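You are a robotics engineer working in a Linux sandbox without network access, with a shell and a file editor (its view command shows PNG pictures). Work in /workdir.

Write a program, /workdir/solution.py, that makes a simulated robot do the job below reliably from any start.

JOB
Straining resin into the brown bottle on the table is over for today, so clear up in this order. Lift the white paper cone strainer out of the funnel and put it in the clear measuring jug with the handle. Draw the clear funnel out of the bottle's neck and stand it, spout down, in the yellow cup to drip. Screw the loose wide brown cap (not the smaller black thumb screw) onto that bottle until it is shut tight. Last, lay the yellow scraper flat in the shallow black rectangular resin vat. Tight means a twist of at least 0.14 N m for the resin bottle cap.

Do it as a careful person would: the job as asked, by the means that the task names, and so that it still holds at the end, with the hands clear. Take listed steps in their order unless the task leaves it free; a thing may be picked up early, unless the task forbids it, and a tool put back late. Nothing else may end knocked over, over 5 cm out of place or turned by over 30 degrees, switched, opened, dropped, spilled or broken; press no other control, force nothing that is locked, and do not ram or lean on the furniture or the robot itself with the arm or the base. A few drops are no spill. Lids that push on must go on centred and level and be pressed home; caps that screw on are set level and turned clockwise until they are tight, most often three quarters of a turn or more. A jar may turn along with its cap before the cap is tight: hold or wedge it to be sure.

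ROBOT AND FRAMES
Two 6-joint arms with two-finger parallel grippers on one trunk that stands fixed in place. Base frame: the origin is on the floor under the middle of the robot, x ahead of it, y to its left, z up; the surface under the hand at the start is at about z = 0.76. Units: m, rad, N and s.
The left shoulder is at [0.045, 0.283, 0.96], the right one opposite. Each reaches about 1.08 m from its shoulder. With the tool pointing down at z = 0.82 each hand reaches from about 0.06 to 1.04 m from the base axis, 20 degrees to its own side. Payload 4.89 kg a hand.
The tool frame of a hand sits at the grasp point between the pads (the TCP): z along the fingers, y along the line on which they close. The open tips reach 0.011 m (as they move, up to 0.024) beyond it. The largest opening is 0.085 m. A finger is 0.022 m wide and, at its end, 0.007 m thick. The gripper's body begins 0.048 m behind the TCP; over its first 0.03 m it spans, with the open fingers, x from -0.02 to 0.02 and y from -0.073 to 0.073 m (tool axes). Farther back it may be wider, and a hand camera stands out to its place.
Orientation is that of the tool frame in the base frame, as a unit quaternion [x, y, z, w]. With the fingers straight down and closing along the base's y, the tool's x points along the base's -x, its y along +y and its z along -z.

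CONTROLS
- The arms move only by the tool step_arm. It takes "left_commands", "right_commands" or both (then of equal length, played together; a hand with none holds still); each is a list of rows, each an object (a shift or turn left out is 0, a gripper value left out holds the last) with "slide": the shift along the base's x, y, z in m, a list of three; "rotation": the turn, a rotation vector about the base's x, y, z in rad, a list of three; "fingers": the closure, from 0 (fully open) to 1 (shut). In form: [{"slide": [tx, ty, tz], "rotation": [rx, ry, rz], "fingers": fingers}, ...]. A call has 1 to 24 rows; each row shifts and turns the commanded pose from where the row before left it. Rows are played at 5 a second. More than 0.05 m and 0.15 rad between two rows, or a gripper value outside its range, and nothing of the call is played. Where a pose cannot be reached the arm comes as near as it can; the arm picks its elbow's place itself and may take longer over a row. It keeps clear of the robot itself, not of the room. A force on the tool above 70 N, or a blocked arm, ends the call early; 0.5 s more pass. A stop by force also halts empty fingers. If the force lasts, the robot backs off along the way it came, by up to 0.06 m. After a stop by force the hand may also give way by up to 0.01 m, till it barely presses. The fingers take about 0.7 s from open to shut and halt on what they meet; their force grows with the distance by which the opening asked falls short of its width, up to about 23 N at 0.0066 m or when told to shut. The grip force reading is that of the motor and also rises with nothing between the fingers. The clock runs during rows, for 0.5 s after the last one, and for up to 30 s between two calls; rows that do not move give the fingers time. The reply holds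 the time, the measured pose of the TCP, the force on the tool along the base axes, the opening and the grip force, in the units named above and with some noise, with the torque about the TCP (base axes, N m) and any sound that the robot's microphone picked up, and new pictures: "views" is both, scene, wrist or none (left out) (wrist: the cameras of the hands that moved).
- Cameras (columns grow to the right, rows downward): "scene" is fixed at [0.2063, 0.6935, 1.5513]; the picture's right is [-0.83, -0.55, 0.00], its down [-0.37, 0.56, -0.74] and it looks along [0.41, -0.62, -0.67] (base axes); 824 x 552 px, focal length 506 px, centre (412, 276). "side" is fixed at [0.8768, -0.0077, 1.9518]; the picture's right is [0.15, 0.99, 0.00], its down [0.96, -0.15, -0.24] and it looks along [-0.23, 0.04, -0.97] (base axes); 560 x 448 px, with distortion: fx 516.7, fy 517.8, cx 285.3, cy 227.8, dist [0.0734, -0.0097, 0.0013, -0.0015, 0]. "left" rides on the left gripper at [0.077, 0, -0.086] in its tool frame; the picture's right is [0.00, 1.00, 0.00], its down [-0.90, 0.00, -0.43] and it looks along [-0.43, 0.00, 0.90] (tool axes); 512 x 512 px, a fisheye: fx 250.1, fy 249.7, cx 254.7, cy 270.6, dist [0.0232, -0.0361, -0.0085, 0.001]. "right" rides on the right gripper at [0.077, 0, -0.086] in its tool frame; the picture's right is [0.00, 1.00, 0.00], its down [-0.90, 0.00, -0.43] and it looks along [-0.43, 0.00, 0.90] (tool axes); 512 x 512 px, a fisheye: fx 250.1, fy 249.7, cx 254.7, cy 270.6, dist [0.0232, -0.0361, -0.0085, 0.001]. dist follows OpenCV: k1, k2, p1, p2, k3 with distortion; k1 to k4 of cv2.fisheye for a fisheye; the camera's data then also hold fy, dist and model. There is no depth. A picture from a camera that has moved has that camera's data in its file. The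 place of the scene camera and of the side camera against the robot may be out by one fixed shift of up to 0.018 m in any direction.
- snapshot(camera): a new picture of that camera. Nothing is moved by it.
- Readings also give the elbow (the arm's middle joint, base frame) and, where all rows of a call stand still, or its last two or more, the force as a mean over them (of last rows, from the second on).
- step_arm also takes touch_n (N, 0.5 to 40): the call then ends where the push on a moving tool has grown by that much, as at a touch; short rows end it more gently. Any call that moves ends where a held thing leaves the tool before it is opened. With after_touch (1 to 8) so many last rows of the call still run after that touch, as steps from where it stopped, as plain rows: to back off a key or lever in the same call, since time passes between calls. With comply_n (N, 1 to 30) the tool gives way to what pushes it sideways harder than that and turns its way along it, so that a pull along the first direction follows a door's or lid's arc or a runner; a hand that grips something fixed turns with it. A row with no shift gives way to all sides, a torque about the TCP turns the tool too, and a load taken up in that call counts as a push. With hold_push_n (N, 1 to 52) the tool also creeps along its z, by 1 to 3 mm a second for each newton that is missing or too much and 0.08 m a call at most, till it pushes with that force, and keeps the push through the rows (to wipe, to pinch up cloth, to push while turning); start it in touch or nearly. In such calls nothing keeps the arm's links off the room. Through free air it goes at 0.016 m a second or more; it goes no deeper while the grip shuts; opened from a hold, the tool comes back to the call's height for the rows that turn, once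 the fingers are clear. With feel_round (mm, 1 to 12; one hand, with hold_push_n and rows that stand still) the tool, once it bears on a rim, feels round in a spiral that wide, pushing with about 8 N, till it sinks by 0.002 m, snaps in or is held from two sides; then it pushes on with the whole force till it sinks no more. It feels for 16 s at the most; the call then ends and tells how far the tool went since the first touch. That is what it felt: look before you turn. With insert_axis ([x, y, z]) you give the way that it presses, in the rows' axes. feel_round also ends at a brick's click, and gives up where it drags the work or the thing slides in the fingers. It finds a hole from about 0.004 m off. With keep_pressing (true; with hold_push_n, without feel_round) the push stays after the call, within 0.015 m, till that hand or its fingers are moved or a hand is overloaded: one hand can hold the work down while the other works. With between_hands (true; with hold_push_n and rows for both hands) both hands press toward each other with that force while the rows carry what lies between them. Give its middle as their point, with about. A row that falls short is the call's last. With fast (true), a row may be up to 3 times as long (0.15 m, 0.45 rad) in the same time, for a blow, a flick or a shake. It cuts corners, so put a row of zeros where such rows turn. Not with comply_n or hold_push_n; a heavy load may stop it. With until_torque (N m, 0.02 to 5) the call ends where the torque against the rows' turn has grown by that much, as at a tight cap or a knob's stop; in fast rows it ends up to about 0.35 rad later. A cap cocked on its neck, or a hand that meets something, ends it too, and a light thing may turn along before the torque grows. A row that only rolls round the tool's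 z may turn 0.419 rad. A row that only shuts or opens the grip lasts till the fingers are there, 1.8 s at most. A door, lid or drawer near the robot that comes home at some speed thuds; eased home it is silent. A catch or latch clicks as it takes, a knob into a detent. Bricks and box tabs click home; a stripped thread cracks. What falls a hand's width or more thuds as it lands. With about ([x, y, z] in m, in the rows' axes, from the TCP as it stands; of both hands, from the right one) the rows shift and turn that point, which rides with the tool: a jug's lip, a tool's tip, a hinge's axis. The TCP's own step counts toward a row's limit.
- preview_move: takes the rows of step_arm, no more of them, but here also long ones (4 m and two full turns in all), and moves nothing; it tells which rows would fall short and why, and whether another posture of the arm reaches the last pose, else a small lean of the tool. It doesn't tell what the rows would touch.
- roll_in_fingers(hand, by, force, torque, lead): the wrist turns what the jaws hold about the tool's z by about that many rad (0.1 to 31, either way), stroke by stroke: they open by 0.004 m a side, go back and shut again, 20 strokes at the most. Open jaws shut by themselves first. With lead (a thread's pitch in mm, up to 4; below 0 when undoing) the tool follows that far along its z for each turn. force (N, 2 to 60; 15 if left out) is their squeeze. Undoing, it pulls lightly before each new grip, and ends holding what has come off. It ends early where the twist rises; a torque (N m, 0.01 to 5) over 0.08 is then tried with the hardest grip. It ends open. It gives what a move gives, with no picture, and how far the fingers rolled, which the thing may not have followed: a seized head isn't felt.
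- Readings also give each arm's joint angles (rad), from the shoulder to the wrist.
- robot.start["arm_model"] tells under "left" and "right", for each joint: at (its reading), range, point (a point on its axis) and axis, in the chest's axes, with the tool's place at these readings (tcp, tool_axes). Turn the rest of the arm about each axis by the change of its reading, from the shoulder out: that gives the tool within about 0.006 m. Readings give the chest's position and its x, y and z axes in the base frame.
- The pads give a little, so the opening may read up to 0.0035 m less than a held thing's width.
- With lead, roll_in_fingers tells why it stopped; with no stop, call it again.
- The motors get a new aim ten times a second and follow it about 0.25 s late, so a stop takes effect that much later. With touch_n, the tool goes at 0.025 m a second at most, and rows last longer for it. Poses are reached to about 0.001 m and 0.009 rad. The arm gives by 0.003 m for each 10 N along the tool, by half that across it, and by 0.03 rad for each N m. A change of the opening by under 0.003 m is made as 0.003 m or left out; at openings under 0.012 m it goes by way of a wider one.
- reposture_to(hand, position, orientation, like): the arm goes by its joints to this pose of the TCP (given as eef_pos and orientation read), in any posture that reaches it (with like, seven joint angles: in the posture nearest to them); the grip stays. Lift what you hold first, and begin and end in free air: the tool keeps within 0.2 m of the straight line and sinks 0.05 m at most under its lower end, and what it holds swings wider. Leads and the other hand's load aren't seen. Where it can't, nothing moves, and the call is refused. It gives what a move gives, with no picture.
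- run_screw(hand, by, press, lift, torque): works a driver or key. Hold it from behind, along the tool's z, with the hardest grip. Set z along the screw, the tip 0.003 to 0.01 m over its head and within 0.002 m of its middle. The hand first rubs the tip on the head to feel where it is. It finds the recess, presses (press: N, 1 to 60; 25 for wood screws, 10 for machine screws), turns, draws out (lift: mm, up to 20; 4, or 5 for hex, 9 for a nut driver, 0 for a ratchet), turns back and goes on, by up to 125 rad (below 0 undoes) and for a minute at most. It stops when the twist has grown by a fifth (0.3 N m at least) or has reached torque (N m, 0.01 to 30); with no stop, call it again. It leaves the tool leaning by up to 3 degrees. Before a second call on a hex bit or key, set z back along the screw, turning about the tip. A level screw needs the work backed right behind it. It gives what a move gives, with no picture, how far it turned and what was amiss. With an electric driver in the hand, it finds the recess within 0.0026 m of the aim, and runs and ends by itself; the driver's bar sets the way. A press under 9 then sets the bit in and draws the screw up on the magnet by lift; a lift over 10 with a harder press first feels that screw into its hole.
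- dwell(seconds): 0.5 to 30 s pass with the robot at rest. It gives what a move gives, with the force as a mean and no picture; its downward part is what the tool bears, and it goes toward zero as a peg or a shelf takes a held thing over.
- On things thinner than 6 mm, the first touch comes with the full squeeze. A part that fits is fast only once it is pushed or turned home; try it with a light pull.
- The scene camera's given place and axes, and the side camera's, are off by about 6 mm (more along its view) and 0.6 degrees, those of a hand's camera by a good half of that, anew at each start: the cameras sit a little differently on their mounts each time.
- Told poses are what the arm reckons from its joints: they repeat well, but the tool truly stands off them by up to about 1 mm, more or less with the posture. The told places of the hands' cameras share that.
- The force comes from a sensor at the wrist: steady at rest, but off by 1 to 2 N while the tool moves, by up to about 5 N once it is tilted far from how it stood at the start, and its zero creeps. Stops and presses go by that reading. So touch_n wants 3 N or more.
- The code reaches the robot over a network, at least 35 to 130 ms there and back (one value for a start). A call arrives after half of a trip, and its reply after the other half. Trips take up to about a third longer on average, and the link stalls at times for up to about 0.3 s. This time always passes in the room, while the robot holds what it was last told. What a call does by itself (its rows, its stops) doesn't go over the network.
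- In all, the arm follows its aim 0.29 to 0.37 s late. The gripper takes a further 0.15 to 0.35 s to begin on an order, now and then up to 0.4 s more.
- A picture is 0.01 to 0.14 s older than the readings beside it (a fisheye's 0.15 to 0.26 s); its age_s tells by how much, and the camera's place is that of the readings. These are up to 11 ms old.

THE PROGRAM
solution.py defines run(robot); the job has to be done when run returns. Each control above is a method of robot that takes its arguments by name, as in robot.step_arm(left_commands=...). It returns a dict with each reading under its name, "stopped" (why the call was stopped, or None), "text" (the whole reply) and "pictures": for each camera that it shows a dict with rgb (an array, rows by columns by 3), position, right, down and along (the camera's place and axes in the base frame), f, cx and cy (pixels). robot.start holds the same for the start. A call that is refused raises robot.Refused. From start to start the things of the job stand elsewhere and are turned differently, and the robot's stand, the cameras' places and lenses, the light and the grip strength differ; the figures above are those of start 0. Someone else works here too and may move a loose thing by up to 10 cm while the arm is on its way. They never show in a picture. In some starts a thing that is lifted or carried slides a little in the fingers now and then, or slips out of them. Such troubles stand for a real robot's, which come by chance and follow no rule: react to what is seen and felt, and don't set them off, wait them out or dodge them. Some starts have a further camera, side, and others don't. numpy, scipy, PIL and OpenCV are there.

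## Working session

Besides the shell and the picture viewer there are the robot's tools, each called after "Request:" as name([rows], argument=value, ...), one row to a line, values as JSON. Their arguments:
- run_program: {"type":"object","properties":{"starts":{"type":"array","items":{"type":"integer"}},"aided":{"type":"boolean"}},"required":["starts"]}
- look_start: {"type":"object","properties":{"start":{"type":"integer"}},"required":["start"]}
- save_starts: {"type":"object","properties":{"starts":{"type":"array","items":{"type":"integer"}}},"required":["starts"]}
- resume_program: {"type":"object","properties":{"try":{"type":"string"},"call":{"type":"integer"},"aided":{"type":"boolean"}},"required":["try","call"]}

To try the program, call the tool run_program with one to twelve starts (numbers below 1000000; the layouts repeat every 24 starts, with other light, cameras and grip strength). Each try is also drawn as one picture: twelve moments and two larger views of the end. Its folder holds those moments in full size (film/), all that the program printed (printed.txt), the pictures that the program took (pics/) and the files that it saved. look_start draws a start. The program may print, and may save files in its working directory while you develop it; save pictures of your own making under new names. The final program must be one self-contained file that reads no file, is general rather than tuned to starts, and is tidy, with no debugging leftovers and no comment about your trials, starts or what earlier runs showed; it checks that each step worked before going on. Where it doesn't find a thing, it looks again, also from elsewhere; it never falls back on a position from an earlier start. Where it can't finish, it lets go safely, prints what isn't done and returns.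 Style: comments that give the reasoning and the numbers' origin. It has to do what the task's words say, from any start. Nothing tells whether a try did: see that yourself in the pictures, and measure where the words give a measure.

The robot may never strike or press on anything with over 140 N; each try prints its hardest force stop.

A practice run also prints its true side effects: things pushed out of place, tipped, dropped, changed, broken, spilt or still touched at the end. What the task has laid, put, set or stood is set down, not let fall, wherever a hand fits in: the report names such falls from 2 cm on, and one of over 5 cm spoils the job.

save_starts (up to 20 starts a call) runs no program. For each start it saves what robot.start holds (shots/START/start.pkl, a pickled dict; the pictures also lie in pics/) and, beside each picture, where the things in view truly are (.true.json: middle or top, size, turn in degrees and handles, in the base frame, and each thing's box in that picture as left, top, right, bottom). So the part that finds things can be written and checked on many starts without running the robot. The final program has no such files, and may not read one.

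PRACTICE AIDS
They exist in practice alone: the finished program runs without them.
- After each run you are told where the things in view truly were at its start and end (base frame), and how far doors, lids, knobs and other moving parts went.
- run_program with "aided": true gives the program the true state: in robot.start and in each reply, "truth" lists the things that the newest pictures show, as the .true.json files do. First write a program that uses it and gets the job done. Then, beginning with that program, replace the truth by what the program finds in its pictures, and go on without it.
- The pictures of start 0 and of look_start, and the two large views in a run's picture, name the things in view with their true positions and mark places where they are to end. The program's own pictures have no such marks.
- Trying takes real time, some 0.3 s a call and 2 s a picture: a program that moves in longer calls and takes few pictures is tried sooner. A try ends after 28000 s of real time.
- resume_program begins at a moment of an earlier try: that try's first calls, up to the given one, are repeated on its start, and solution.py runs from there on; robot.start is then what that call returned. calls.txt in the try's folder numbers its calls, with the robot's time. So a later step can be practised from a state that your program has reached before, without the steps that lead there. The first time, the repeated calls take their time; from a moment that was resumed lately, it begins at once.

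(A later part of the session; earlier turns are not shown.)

```bash
cd /workdir; ls; ls src dev; wc -l src/*; cat src/00_head.py src/10_geometry.py src/20_camera.py
```

```text
dev
out
pics
runs
shots
solution.py
src
start0
dev:
build.py
cal.py
crops.py
fake.py
fk.sh
hook.py
mini.py
mont.py
off.py
sol.py
t_cling.py
util.py

src:
00_head.py
10_geometry.py
20_camera.py
30_shapes.py
40_room.py
50_arm.py
60_cell.py
70_job.py
   24 src/00_head.py
   59 src/10_geometry.py
  180 src/20_camera.py
  222 src/30_shapes.py
  109 src/40_room.py
  139 src/50_arm.py
  210 src/60_cell.py
  379 src/70_job.py
 1322 total
"""Clear up after straining resin.

Strainer into the jug, funnel into the cup, cap onto the bottle, scraper into the vat.
Everything is found with the two hand cameras; base frame, metres, radians and newtons throughout.
"""
import copy

import cv2
import numpy as np
from scipy import ndimage
from scipy.optimize import least_squares
from scipy.spatial.transform import Rotation

TABLE = 0.76                            # height of the table top, as given
WORK_AREA = (0.30, 1.16, -0.72, 0.72)   # x from, to and y from, to: what the two hands can reach of it
UP = np.array([0.0, 0.0, 1.0])
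SIDE = {"left": 1, "right": -1}
OTHER = {"left": "right", "right": "left"}


class Trouble(Exception):
    """A step did not work out."""


# ---------------------------------------------------------------------------------------------
# Geometry
# ---------------------------------------------------------------------------------------------

def norm(v):
    return np.linalg.norm(v, axis=-1)


def unit(v):
    return v / (norm(v)[..., None] + 1e-12)


def wrap(angle):
    return (angle + np.pi) % (2 * np.pi) - np.pi


def heading(angle):
    """Level unit vector(s) at that azimuth."""
    angle = np.asarray(angle, float)
    return np.stack([np.cos(angle), np.sin(angle), 0 * angle], -1)


def azimuth(v):
    return np.arctan2(v[..., 1], v[..., 0])


def turn(rotation_vector):
    return Rotation.from_rotvec(rotation_vector).as_matrix()


def frame(position, axes=np.eye(3)):
    """A 4 x 4 rigid transform."""
    result = np.eye(4)
    result[:3, :3], result[:3, 3] = axes, position
    return result


def standing(x, y, yaw=0.0, z=TABLE):
    return frame([x, y, z], turn(yaw * UP))


def carry(transform, points):
    return points @ transform[:3, :3].T + transform[:3, 3]


def tilt_of(transform):
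    return np.arccos(np.clip(transform[2, 2], -1, 1))


def block(xs, ys, zs, count=4):
    """Points that fill a box."""
    return np.stack(np.meshgrid(*(np.linspace(*span, count) for span in (xs, ys, zs))), -1).reshape(-1, 3)


def tip_reach(opening):
    """How far the finger tips stand beyond the TCP: 0.024 shut and 0.011 open, on links 0.057 long."""
    return 0.024 - 0.057 + np.sqrt(0.057 ** 2 - (opening / 2 - 0.006) ** 2)


# ---------------------------------------------------------------------------------------------
# Pictures
# ---------------------------------------------------------------------------------------------

class View:
    """One fisheye picture of a hand's camera, with the place it was taken from."""

    FIELD = np.radians(62)      # the image circle ends 64 degrees off the axis

    def __init__(self, picture, tool, opening, mount):
        self.told_eye = np.array(picture["position"], float)
        self.told_axes = np.array([picture[name] for name in ("right", "down", "along")], float)
        self.focal = np.array([picture["f"], picture.get("fy", picture["f"])], float)
        self.centre = np.array([picture["cx"], picture["cy"]], float)
        self.lens = np.r_[np.array(picture["dist"], float)[3::-1], 1.0]
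        self.set_mount(mount)
        # In logarithms, shade and exposure change only the first channel: brightness, redness, yellowness.
        logs = np.log(np.asarray(picture["rgb"], np.float32) + 8)
        colour = np.dstack([logs.mean(2), logs[..., 0] - logs[..., 1], logs[..., 1] - logs[..., 2]])
        self.colour = cv2.GaussianBlur(colour, (0, 0), 0.7)
        self.clear = np.ones(logs.shape[:2], np.uint8)
        tip, half = tip_reach(opening), opening / 2
        self.hide(carry(tool, block((-0.02, 0.02), (-0.035, 0.035), (-0.09, -0.059))))
        for side in (-1, 1):        # each finger: its pad, its two links and its knuckle
            mirror = np.array([1, side, 1])
            pad = block((-0.011, 0.011), (half + 0.001, half + 0.008), (tip - 0.04, tip - 0.002))
            joint = block((-0.014, 0.014), (half + 0.002, half + 0.03), (tip - 0.06, tip - 0.044))
            knuckle = block((-0.018, 0.018), (0.012, 0.068), (-0.09, -0.066))
            self.hide(carry(tool, np.r_[pad, joint[joint[:, 1] < half + 0.015]] * mirror))
            self.hide(carry(tool, np.r_[joint, knuckle] * mirror))

    def set_mount(self, mount):
        """Correct the told place by a shift and a turn (six numbers) in the camera's own axes."""
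        self.eye = self.told_eye + mount[:3] @ self.told_axes
        self.axes = turn(mount[3:]).T @ self.told_axes

    def hide(self, points):
        """Leave out the part of the picture that a convex body of these points covers."""
        pixels, off_axis = self.project(points)
        pixels = pixels[off_axis < 1.7]
        if len(pixels) > 2:
            hull = cv2.convexHull(pixels.round().astype(np.int32))
            cv2.fillConvexPoly(self.clear, hull, 0)
            cv2.polylines(self.clear, [hull], True, 0, 5)

    def without(self, bodies, spheres=()):
        """A copy of this view that leaves out convex bodies, each given by points, and spheres (x, y, z, radius)."""
        other = copy.copy(self)
        other.clear = self.clear.copy()
        for points in bodies:
            other.hide(points)
        for sphere in spheres:
            across = np.linalg.svd([sphere[:3] - self.eye])[2][1:]
            other.hide(sphere[:3] + 1.1 * sphere[3] * heading(AROUND[::5])[:, :2] @ across)
        return other

    def project(self, points):
        """Pixels of points, and their angles off the camera's axis."""
        local = (points - self.eye) @ self.axes.T
        radius = np.hypot(local[..., 0], local[..., 1]) + 1e-9
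        angle = np.arctan2(radius, local[..., 2])
        bent = angle * np.polyval(self.lens, np.minimum(angle, 1.2) ** 2)
        return local[..., :2] * (bent / radius)[..., None] * self.focal + self.centre, angle

    def on_level(self, pixels, z):
        """Where the rays of pixels meet the level z."""
        flat = (pixels - self.centre) / self.focal
        bent = angle = norm(flat) + 1e-9
        for _ in range(8):
            angle = bent / np.polyval(self.lens, angle ** 2)
        rays = np.c_[flat * (np.sin(angle) / bent)[:, None], np.cos(angle)] @ self.axes
        return self.eye + rays * ((z - self.eye[2]) / rays[:, 2])[:, None]

    def at_pixels(self, pixels, image=None):
        """Colours at a 2-D array of pixels, and whether these show the room."""
        pixels = pixels.astype(np.float32)
        inside = norm((pixels - self.centre) / self.focal) < self.FIELD * np.polyval(self.lens, self.FIELD ** 2)
        shown = cv2.remap(self.clear, pixels, None, cv2.INTER_NEAREST) > 0
        return cv2.remap(self.colour if image is None else image, pixels, None, cv2.INTER_LINEAR), shown & inside

    def from_above(self, grid, z, image=None):
        """The picture laid onto the level z, and how sharply it shows each cell (0 where it doesn't, 1 at best)."""
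        points = grid.coarse + z * UP
        rays = points - self.eye
        pixel_size = norm(rays) / self.focal[0] / np.sqrt(np.maximum(-unit(rays)[..., 2], 1e-6))
        colour, shown = self.at_pixels(grid.refine(self.project(points)[0]), image)
        sharpness = grid.refine(1 / (1 + (pixel_size / 0.002) ** 2))
        return colour, sharpness * cv2.erode(shown.astype(np.uint8), np.ones((5, 5)))


class Grid:
    """A raster over the table; rows run along x and columns along y."""

    COARSE = 4      # projection is smooth, so it is worked out for every fourth cell only

    def __init__(self, area, step):
        self.step, self.origin = step, np.array([area[0], area[2]], float)
        counts = [int((area[k + 1] - area[k]) / step / self.COARSE) + 1 for k in (0, 2)]
        self.shape = (counts[0] * self.COARSE, counts[1] * self.COARSE)
        cells = np.stack(np.meshgrid(*map(np.arange, counts), indexing="ij"), -1)
        self.coarse = np.dstack([self.place((cells + 0.5) * self.COARSE - 0.5), np.zeros(counts)])

    def place(self, cells):
        return self.origin + np.asarray(cells) * self.step

    def cell(self, places):
        return (np.asarray(places)[..., :2] - self.origin) / self.step

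    def refine(self, values):
        return cv2.resize(values.astype(np.float32), self.shape[::-1], interpolation=cv2.INTER_LINEAR)


def table_colour(views):
    """The table fills most of the work area, so its colour is the median there."""
    grid = Grid(WORK_AREA, 0.01)
    laid = [view.from_above(grid, TABLE) for view in views]
    return np.median(np.concatenate([colour[sharpness > 0.4] for colour, sharpness in laid]), 0)


def is_table(colour, table):
    """Where colours are the table's: its grain, gloss and shadows make it greyer or darker, but not another hue."""
    bright, red, yellow = np.moveaxis(cv2.GaussianBlur(colour, (0, 0), 1.2), -1, 0)
    hue_off = abs(np.arctan2(yellow, red) - np.arctan2(table[2], table[1]))
    return (abs(red / table[1] - 1.05) < 0.55) & (hue_off < 0.33) & (bright < table[0] + 0.7)


def grain_matches(views, table, reach):
    """Pairs of pixels in two views that show the same bit of the table's grain, within reach cells of 1.5 mm."""
    grid, half = Grid(WORK_AREA, 0.0015), 18
    laid = []
    for view in views:
        colour, sharpness = view.from_above(grid, TABLE)
        bare = (sharpness > 0.3) & is_table(colour, table)
        grain = cv2.GaussianBlur(colour[..., 0], (0, 0), 1.0) - cv2.GaussianBlur(colour[..., 0], (0, 0), 6)
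        laid.append((grain, cv2.blur(bare.astype(np.float32), (2 * half + 13,) * 2, borderType=0) > 0.95))
    matches, far = [], half + reach
    for a, (grain_a, bare_a) in enumerate(laid):
        for b, (grain_b, bare_b) in enumerate(laid[:a]):
            for i, j in np.argwhere((bare_a & bare_b)[far:-far:half, far:-far:half]) * half + far:
                score = cv2.matchTemplate(grain_b[i - far:i + far + 1, j - far:j + far + 1],
                                          grain_a[i - half:i + half + 1, j - half:j + half + 1], cv2.TM_CCOEFF_NORMED)
                u, v = np.unravel_index(score.argmax(), score.shape)
                if score[u, v] < 0.6 or min(u, v) == 0 or max(u, v) == 2 * reach:
                    continue
                # A parabola through the peak gives its place, and how well it is fixed along and across the grain.
                s = score[u - 1:u + 2, v - 1:v + 2]
                mixed = (s[0, 2] + s[2, 0] - s[0, 0] - s[2, 2]) / 4
                bend = np.array([[2 * s[1, 1] - s[0, 1] - s[2, 1], mixed], [mixed, 2 * s[1, 1] - s[1, 0] - s[1, 2]]])
                if np.linalg.eigvalsh(bend)[0] > 1e-3:
                    shift = np.array([u, v]) - reach + np.linalg.solve(bend, [s[2, 1] - s[0, 1], s[1, 2] - s[1, 0]]) / 2
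                    matches.append((a, b, views[a].project(np.r_[grid.place((i, j)), TABLE])[0],
                                    views[b].project(np.r_[grid.place((i, j) + shift), TABLE])[0],
                                    np.linalg.cholesky(bend / (1.05 - s[1, 1])).T))
    return matches


def calibrate(views, table):
    """Find how a camera really sits on its hand: all its pictures must put the table's grain in the same place."""
    mount = np.zeros(6)
    spread = np.r_[[0.004] * 3, [0.008] * 3]    # what is told of the mounts: some 4 mm and half a degree
    for reach in (9, 3):
        matches = grain_matches(views, table, reach)
        if len(matches) < 20:
            break
        first, second, first_pixels, second_pixels, weights = map(np.array, zip(*matches))

        def misfit(trial):
            gaps = np.zeros((len(matches), 3))
            for k, view in enumerate(views):
                view.set_mount(trial)
                gaps[first == k] += view.on_level(first_pixels[first == k], TABLE)
                gaps[second == k] -= view.on_level(second_pixels[second == k], TABLE)
            return np.r_[np.einsum("nij,nj->ni", weights, gaps[:, :2] * 1000).ravel(), trial / spread]

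        mount = least_squares(misfit, mount, loss="soft_l1", f_scale=0.3, x_scale=0.001).x
        for view in views:
            view.set_mount(mount)
    return mount
```

```bash
cd /workdir; cat src/30_shapes.py src/40_room.py
```

```text
# ---------------------------------------------------------------------------------------------
# The things, and how they are found
# ---------------------------------------------------------------------------------------------

AROUND = np.linspace(0, 2 * np.pi, 60, endpoint=False)


def circle(radius, z):
    return radius * heading(AROUND) + z * UP


def polygon(corners, step=0.005):
    """Points about a step apart along a closed line through the corners."""
    corners = np.array(corners, float)
    return np.concatenate([a + (b - a) * (np.arange(n)[:, None] + 0.5) / n
                           for a, b in zip(corners, np.roll(corners, -1, 0)) for n in [int(norm(b - a) / step) + 1]])


def rectangle(x, y, z):
    return polygon([(x, y, z), (-x, y, z), (-x, -y, z), (x, -y, z)], 0.007)


def strainer_rim(angle):
    """The strainer's wavy rim, from its tip; the two ears lie at angles 0 and pi, where it dips."""
    angle = np.asarray(angle, float)
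    radius = 0.0771 + 0.0031 * np.cos(2 * angle)
    height = 0.1151 - 0.0105 * np.cos(2 * angle) - 0.0013 * np.cos(4 * angle)
    return radius[..., None] * heading(angle) + height[..., None] * UP


class Wall:
    """A band between two closed counter-clockwise curves. Each curve shows as an edge "all" round, on the
    side "near" to the eye, on the "far" side, or not at all; a round band shows its two flanks too."""

    def __init__(self, lower, upper, lower_shows, upper_shows, flanks=True):
        self.lower, self.upper, self.shows, self.flanks = lower, upper, (lower_shows, upper_shows), flanks
        self.along = unit(np.roll(upper, -1, 0) - np.roll(upper, 1, 0))
        self.outward = np.cross(self.along, upper - lower)

    def edges(self, eye):
        """Points on the edges that an eye sees, with the edges' directions."""
        facing = ((eye - self.upper) * self.outward).sum(1)
        seen = {"all": np.isfinite(facing), "near": facing > 0, "far": facing < 0, None: np.isnan(facing)}
        parts = [(curve[seen[shows]], self.along[seen[shows]])
                 for curve, shows in zip((self.lower, self.upper), self.shows)]
        for i in np.flatnonzero(facing * np.roll(facing, -1) < 0) if self.flanks else []:
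            j = (i + 1) % len(facing)
            share = facing[i] / (facing[i] - facing[j])
            low, high = (curve[i] + share * (curve[j] - curve[i]) for curve in (self.lower, self.upper))
            steps = np.linspace(0.08, 0.92, int(norm(high - low) / 0.006) + 2)[:, None]
            parts.append((low + steps * (high - low), np.tile(unit(high - low), (len(steps), 1))))
        return parts


class Shape:
    """A thing's walls in its own frame (origin at its lowest middle point, z up), and how it looks.

    mark: a level curve that is sought from above. colour, spread: of what lies inside that curve, in the
    channels of View.colour. period: the yaw after which it looks the same (0 if it is round).
    """

    def __init__(self, walls, mark, colour, spread, period=0.0):
        self.walls, self.mark, self.period = walls, mark, period
        self.colour, self.spread = np.array(colour, np.float32), np.array(spread, np.float32)
        self.points = np.concatenate([np.r_[wall.lower, wall.upper] for wall in walls])

    def edges(self, eye):
        parts = [part for wall in self.walls for part in wall.edges(eye)]
        return np.concatenate([part[0] for part in parts]), np.concatenate([part[1] for part in parts])

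    def likeness(self, colour):
        return np.exp(-0.5 * (((colour - self.colour) / self.spread) ** 2).sum(-1))


def scraper_shape():
    """A thin blade 0.042 wide that runs into a handle 0.023 wide and 0.01 high; x points to the handle's end."""
    half = [(0.0705, 0.003, 0.008), (0.0675, 0.0085, 0.008), (0.060, 0.0113, 0.008), (0.003, 0.0113, 0.008),
            (-0.022, 0.0085, 0.004), (-0.040, 0.0185, 0.002), (-0.0705, 0.021, 0.001)]
    top = polygon(half + [(x, -y, z) for x, y, z in half[::-1]], 0.004)
    return Shape([Wall(top * [1, 1, 0.2], top, "near", "far", False)], top * [1, 1, 0] + 0.005 * UP,
                 (5.3, 0.05, 0.5), (0.6, 0.14, 0.25), 2 * np.pi)


# Sizes and colours were measured from close pictures of the things.
WHITE = (5.45, 0.0, 0.0), (0.45, 0.12, 0.14)
BOTTLE_BODY = Wall(circle(0.0375, 0.003), circle(0.0375, 0.123), "near", None)
BOTTLE_NECK = Wall(circle(0.0175, 0.143), circle(0.0175, 0.168), None, "all")
SHAPES = {
    "strainer": Shape([Wall(0.55 * strainer_rim(AROUND), strainer_rim(AROUND), None, "all")],
                      circle(0.072, 0.108), *WHITE, np.pi),
    "funnel": Shape([Wall(circle(0.016, 0.039), circle(0.0435, 0.0855), None, "all")], circle(0.0435, 0.0855), *WHITE),
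    "bottle": Shape([BOTTLE_BODY, BOTTLE_NECK], circle(0.0375, 0.123), (4.2, 0.22, 0.1), (0.6, 0.14, 0.12)),
    "jug": Shape([Wall(circle(0.0485, 0.002), circle(0.0595, 0.145), "all", "all")], circle(0.0595, 0.145),
                 (4.85, 0.26, 0.14), (0.5, 0.16, 0.13)),
    "cup": Shape([Wall(circle(0.027, 0.0), circle(0.0365, 0.1), "near", "all")], circle(0.0365, 0.1),
                 (5.0, 0.19, 0.93), (0.8, 0.18, 0.4)),
    "cap": Shape([Wall(circle(0.0215, 0.0), circle(0.0212, 0.0215), "near", "all")], circle(0.0212, 0.0215),
                 (4.25, 0.25, 0.15), (0.5, 0.12, 0.11)),
    "vat": Shape([Wall(rectangle(0.081, 0.054, 0.0), rectangle(0.081, 0.054, 0.027), "near", "far", False),
                  Wall(rectangle(0.076, 0.048, 0.004), rectangle(0.076, 0.048, 0.027), "far", None, False)],
                 rectangle(0.074, 0.045, 0.012), (5.1, 0.0, -0.03), (0.6, 0.14, 0.16), np.pi),
    "scraper": scraper_shape(),
}
CONTRAST = np.array([1.0, 2.0, 2.0], np.float32)    # the table's grain is mostly in brightness, so hue counts double

# How far a fit may move a thing from where it began: three shifts, then three turns.
ON_LEVEL = np.array([0.05, 0.05, 1e-5, 1e-5, 1e-5, 1.0])
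LOOSE = np.array([0.01, 0.01, 0.006, 0.1, 0.1, 0.5])
IN_GRIP = np.array([0.004, 0.001, 0.004, 0.02, 0.1, 0.02])      # in the tool's axes: between flat pads it can slide and pivot


def moved(pose, change, pivot):
    """A pose after a change that is given in the frame pivot."""
    return pivot @ frame(change[:3], turn(change[3:])) @ np.linalg.inv(pivot) @ pose


def edge_evidence(shape, pose, pivot, view, reach):
    """For each edge point of the shape in a view: where edges lie across it within reach (offsets in pixels),
    how clear they are (0 to 1), how the point moves across with the pose, and how many pixels reach is."""
    points, directions = shape.edges(carry(np.linalg.inv(pose), view.eye))
    pixels = view.project(carry(pose, points))[0]
    along = unit(view.project(carry(pose, points + 1e-4 * directions))[0] - pixels)
    across = along[:, ::-1] * [1, -1]
    span = max(2.5, min(reach * view.focal[0] / norm(pose[:3, 3] - view.eye), 20))
    offsets = np.arange(-23, 24.0)
    lines = [view.at_pixels(pixels[:, None] + offsets[:, None] * across[:, None] + shift * along[:, None])
             for shift in (-1.3, 0, 1.3)]       # three lines side by side play down edges that run askew
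    profile = sum(colour for colour, _ in lines) / 3
    shown = ndimage.minimum_filter1d(lines[1][1], 5, 1)
    step = norm((profile[:, 2:] - profile[:, :-2]) * CONTRAST)
    before, here, after = step[:, :-2], step[:, 1:-1], step[:, 2:]
    peaks = (here > before) & (here >= after) & shown[:, 2:-2] & (abs(offsets[2:-2]) <= span + 1)
    where = offsets[2:-2] + peaks * 0.5 * (after - before) / np.maximum(2 * here - before - after, 1e-6)
    clearness = peaks * here ** 2 / (here ** 2 + 0.12 ** 2)     # 0.12 is about twice the step of the grain
    nudged = [view.project(carry(moved(pose, 1e-4 * axis, pivot), points))[0] for axis in np.eye(6)]
    motion = ((nudged - pixels) * across).sum(2).T / 1e-4
    keep = shown[:, 23]
    return where[keep], clearness[keep], motion[keep], np.full(keep.sum(), span)


def fit(shape, pose, views, freedom=ON_LEVEL, reach=0.008, pivot=None):
    """Move the shape till its edges lie on edges in the views.

    Returns the pose, and the share of its visible edges that the views bear out.
    """
    if pivot is None:
        pivot, freedom = pose, freedom * [1, 1, 1, 1, 1, 1 if shape.period else 1e-5]
    start, total = pose, np.zeros(6)
    for share in (1.0, 0.5, 0.2):
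        evidence = [edge_evidence(shape, pose, pivot, view, share * reach) for view in views]
        where, clearness, motion, span = map(np.concatenate, zip(*evidence))
        if len(where) < 15:
            return start, 0.0
        change = np.zeros(6)
        for narrowing in (0.6, 0.5, 0.4, 0.3, 0.25, 0.2):
            # Each point leans to the edges near it, softly at first; one with no clear edge near counts little.
            width = np.maximum(span * narrowing, 0.8)[:, None]
            pull = clearness * np.exp(-0.5 * ((where - (motion @ change)[:, None]) / width) ** 2)
            pull /= pull.sum(1, keepdims=True) + 0.3
            weights = pull.sum(1)
            change = np.linalg.solve(motion.T @ (motion * weights[:, None]) + np.diag(8 / freedom ** 2),
                                     motion.T @ (pull * where).sum(1) - 8 * total / freedom ** 2)
        pose, total = moved(pose, change, pivot), total + change
    near = abs(where - (motion @ change)[:, None]) < 1.5
    return pose, float((clearness * near).max(1).mean())


def colour_match(shape, pose, views):
    """How well the inside of the shape's mark has the shape's colour, from 0 to 1."""
    inside = carry(pose, np.stack([shape.mark[::3] * [share, share, 1] for share in (0.3, 0.7)]))
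    found = [shape.likeness(colour[shown]) for view in views
             for colour, shown in [view.at_pixels(view.project(inside)[0])]]
    found = np.concatenate(found)
    return float(found.mean()) if len(found) > 8 else 0.0


def candidates(shape, views, area, base, count):
    """The likeliest poses of a shape that stands upright at height base, by its mark's edge and colour.

    Laid onto the mark's level, all views show the mark in the same place, while things at other heights blur.
    """
    grid = Grid(area, 0.002)
    edges, likeness, weight = (np.zeros(grid.shape, kind) for kind in (np.complex64, np.float32, np.float32))
    for view in views:
        colour, sharpness = view.from_above(grid, base + shape.mark[0, 2])
        smooth = cv2.GaussianBlur(colour * CONTRAST, (0, 0), 0.8)
        # Squared as complex numbers, gradients keep their line and lose their sign.
        slope = ((cv2.Sobel(smooth, -1, 0, 1) + 1j * cv2.Sobel(smooth, -1, 1, 0)) ** 2).sum(2) / 16
        edges += sharpness * slope / (abs(slope) + 0.12 ** 2)
        likeness += sharpness * shape.likeness(colour)
        weight += sharpness
    edges, likeness = (field / (weight + 0.05) for field in (edges, likeness))
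    half = int(norm(shape.mark[:, :2]).max() / grid.step) + 3
    yaws = np.arange(0, shape.period + 1e-6, np.radians(6)) if shape.period and np.ptp(norm(shape.mark)) > 1e-6 else [0]
    scores = []
    for yaw in yaws:
        curve = carry(standing(0, 0, yaw), shape.mark)[:, :2] / grid.step + half
        along = unit(np.roll(curve, -1, 0) - np.roll(curve, 1, 0))
        line = np.zeros((2 * half + 1,) * 2, np.complex64)
        np.add.at(line, tuple(curve.round().astype(int).T), -(along @ [1, 1j]) ** 2 / len(curve))
        inside = cv2.fillPoly(np.zeros(line.shape, np.float32), [curve[:, ::-1].round().astype(np.int32)], 1)
        outline = sum(cv2.filter2D(part(edges).copy(), -1, part(line).copy(), borderType=0)
                      for part in (np.real, np.imag))
        scores.append(np.maximum(outline, 0) * cv2.filter2D(likeness, -1, inside / inside.sum(), borderType=0))
    best, turned = np.max(scores, 0), np.argmax(scores, 0)
    peaks = np.argwhere((best == ndimage.maximum_filter(best, 11)) & (best > 0.3 * best.max()) & (best > 0.01))
    peaks = sorted(map(tuple, peaks), key=lambda cell: -best[cell])[:count]
    return [standing(*grid.place(cell), yaws[turned[cell]], base) for cell in peaks]


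def find(name, views, area=WORK_AREA, base=TABLE):
    """The best pose for a thing in an area and a score for it: its edges' support times its colour's match."""
    shape, best = SHAPES[name], (None, 0.0)
    for guess in candidates(shape, views, area, base, 4):
        for yaw in np.arange(4) * np.pi / 4 if name == "strainer" else [0]:
            pose, support = fit(shape, guess @ standing(0, 0, yaw, 0), views)
            score = support * colour_match(shape, pose, views)
            if score > best[1]:
                best = pose, score
    return best


# ---------------------------------------------------------------------------------------------
# What else stands in the way
# ---------------------------------------------------------------------------------------------

def clutter_heights(views, table):
    """How high other things may stand on the table, as (grid, heights).

    Space through which any view shows the bare table is empty. What is left over, from the table up,
    holds the things, and errs on the safe side.
    """
    grid = Grid(WORK_AREA, 0.005)
    masks = [is_table(view.colour, table).astype(np.float32) for view in views]
    heights, solid = np.zeros(grid.shape), None
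    for level in np.arange(0.005, 0.24, 0.01):
        bare, seen = np.zeros(grid.shape), np.zeros(grid.shape)
        for view, mask in zip(views, masks):
            share, sharpness = view.from_above(grid, TABLE + level, mask)
            bare += (sharpness > 0.02) & (share > 0.9)
            seen += sharpness > 0.02
        if solid is None:
            # The floor round the table is not bare table either, but nothing stands there.
            top = np.argwhere(ndimage.binary_opening(bare > 0.6 * seen, iterations=4))[:, ::-1].astype(np.int32)
            top = cv2.fillConvexPoly(np.zeros(grid.shape, np.uint8), cv2.convexHull(top), 1)
            solid = np.maximum.accumulate(ndimage.binary_erosion(top, iterations=4), 0)
        solid &= ndimage.binary_opening((seen > 0) & (bare == 0))
        heights[solid] = level + 0.005
    return grid, heights


# The work lamp's white shade hangs over the table, at the height of the wrists: a cone with its rim down.
LAMP = Shape([Wall(circle(0.187, 0.0), circle(0.045, 0.14), "near", None)], circle(0.187, 0.0), *WHITE)
LAMP_RIM = 1.20


def find_lamp(views):
    """The pose of the lamp's shade (None if none is seen): a cone that is white inside its flanks, and not outside."""
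    places = np.stack(np.meshgrid(np.arange(0.8, 1.35, 0.015), np.arange(-0.7, 0.7, 0.015), [LAMP_RIM]), -1)
    places = places.reshape(-1, 3)
    heights, shares = (np.ravel(a) for a in np.meshgrid(np.linspace(0.02, 0.12, 5), np.linspace(-1, 1, 8)))
    radii = np.interp(heights, [0, 0.14], [0.187, 0.045])
    total = np.zeros(len(places))
    for view in views:
        across = unit(np.cross(places - view.eye, UP))[:, None]
        for sign, offsets in ((1, shares * (radii - 0.015)), (-1, np.sign(shares) * (radii + 0.03))):
            colour, shown = view.at_pixels(view.project(places[:, None] + offsets[:, None] * across
                                                        + heights[:, None] * UP)[0])
            total += sign * ((LAMP.likeness(colour) - 0.5) * shown).mean(1)
    pose, support = fit(LAMP, frame(places[total.argmax()]), views, ON_LEVEL + [0, 0, 0.01, 0, 0, 0], 0.03)
    return pose if support > 0.3 else None


# Solids that enclose each thing, in its own frame: lower radius, upper radius, from z, to z, and half the
# length and width of a rectangle that the round section is swept over. The jug's takes in its handle, at any yaw.
BULK = {
    "strainer": [(0.006, 0.093, 0.0, 0.125, 0, 0)],
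    "funnel": [(0.007, 0.007, 0.0, 0.025, 0, 0), (0.009, 0.048, 0.025, 0.086, 0, 0)],
    "bottle": [(0.0375, 0.0375, 0.0, 0.135, 0, 0), (0.022, 0.022, 0.135, 0.173, 0, 0)],
    "jug": [(0.085, 0.1, 0.0, 0.145, 0, 0)],
    "cup": [(0.028, 0.037, 0.0, 0.1, 0, 0)],
    "cap": [(0.0215, 0.0215, 0.0, 0.022, 0, 0)],
    "vat": [(0.01, 0.01, 0.0, 0.027, 0.08, 0.045)],
    "scraper": [(0.011, 0.011, 0.0, 0.01, 0.06, 0.008)],
    "lamp": [(0.19, 0.05, 0.0, 0.15, 0, 0), (0.05, 0.05, -0.09, 0.0, 0, 0)],
    "lamp stand": [(0.02, 0.02, -0.07, 0.0, 0.15, 0.25)],
}


def bulk_points(name, extra=0.0):
    """Points on the outside of a thing's bulk, grown by extra."""
    round_about = heading(AROUND[2::5])
    return np.concatenate([round_about * (radius + extra) + np.sign(round_about) * [x, y, 0] + z * UP
                           for low, high, bottom, top, x, y in BULK[name]
                           for radius, z in ((low, bottom), ((low + high) / 2, (bottom + top) / 2), (high, top + extra))])


def bulk_distance(name, pose, points):
    """Signed distance of points from a thing's bulk."""
    local = (points - pose[:3, 3]) @ pose[:3, :3]
    nearest = np.inf
    for low, high, bottom, top, x, y in BULK[name]:
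        out = np.hypot(np.maximum(abs(local[..., 0]) - x, 0), np.maximum(abs(local[..., 1]) - y, 0))
        up, tall, flare = local[..., 2] - bottom, top - bottom, high - low
        past_end = abs(up - tall / 2) - tall / 2
        to_end = np.hypot(np.maximum(out - np.where(up < tall / 2, low, high), 0), past_end)
        share = np.clip(((out - low) * flare + up * tall) / (flare ** 2 + tall ** 2), 0, 1)
        past_flank = out - low - share * flare
        distance = np.minimum(to_end, np.hypot(past_flank, up - share * tall))
        nearest = np.minimum(nearest, np.where((past_flank < 0) & (past_end < 0), -distance, distance))
    return nearest


class Clutter:
    """Distances from the things on the table that are no part of the job."""

    CELL = 0.01

    def __init__(self, grid, heights):
        self.origin = np.r_[grid.origin + grid.step / 2, TABLE + self.CELL / 2]
        heights = heights.reshape(len(heights) // 2, 2, -1, 2).max((1, 3))
        solid = (heights[..., None] > (np.arange(36) + 0.5) * self.CELL) & (heights[..., None] > 0.015)
        solid[-1, -1, 0] = True         # a far corner, so that distances are defined on a bare table too
        outside, inside = (ndimage.distance_transform_edt(part) for part in (~solid, solid))
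        self.field = np.where(solid, 0.5 - inside, outside - 0.5) * self.CELL

    def distance(self, points):
        return ndimage.map_coordinates(self.field, np.moveaxis((points - self.origin) / self.CELL, -1, 0),
                                       order=1, mode="nearest")
```

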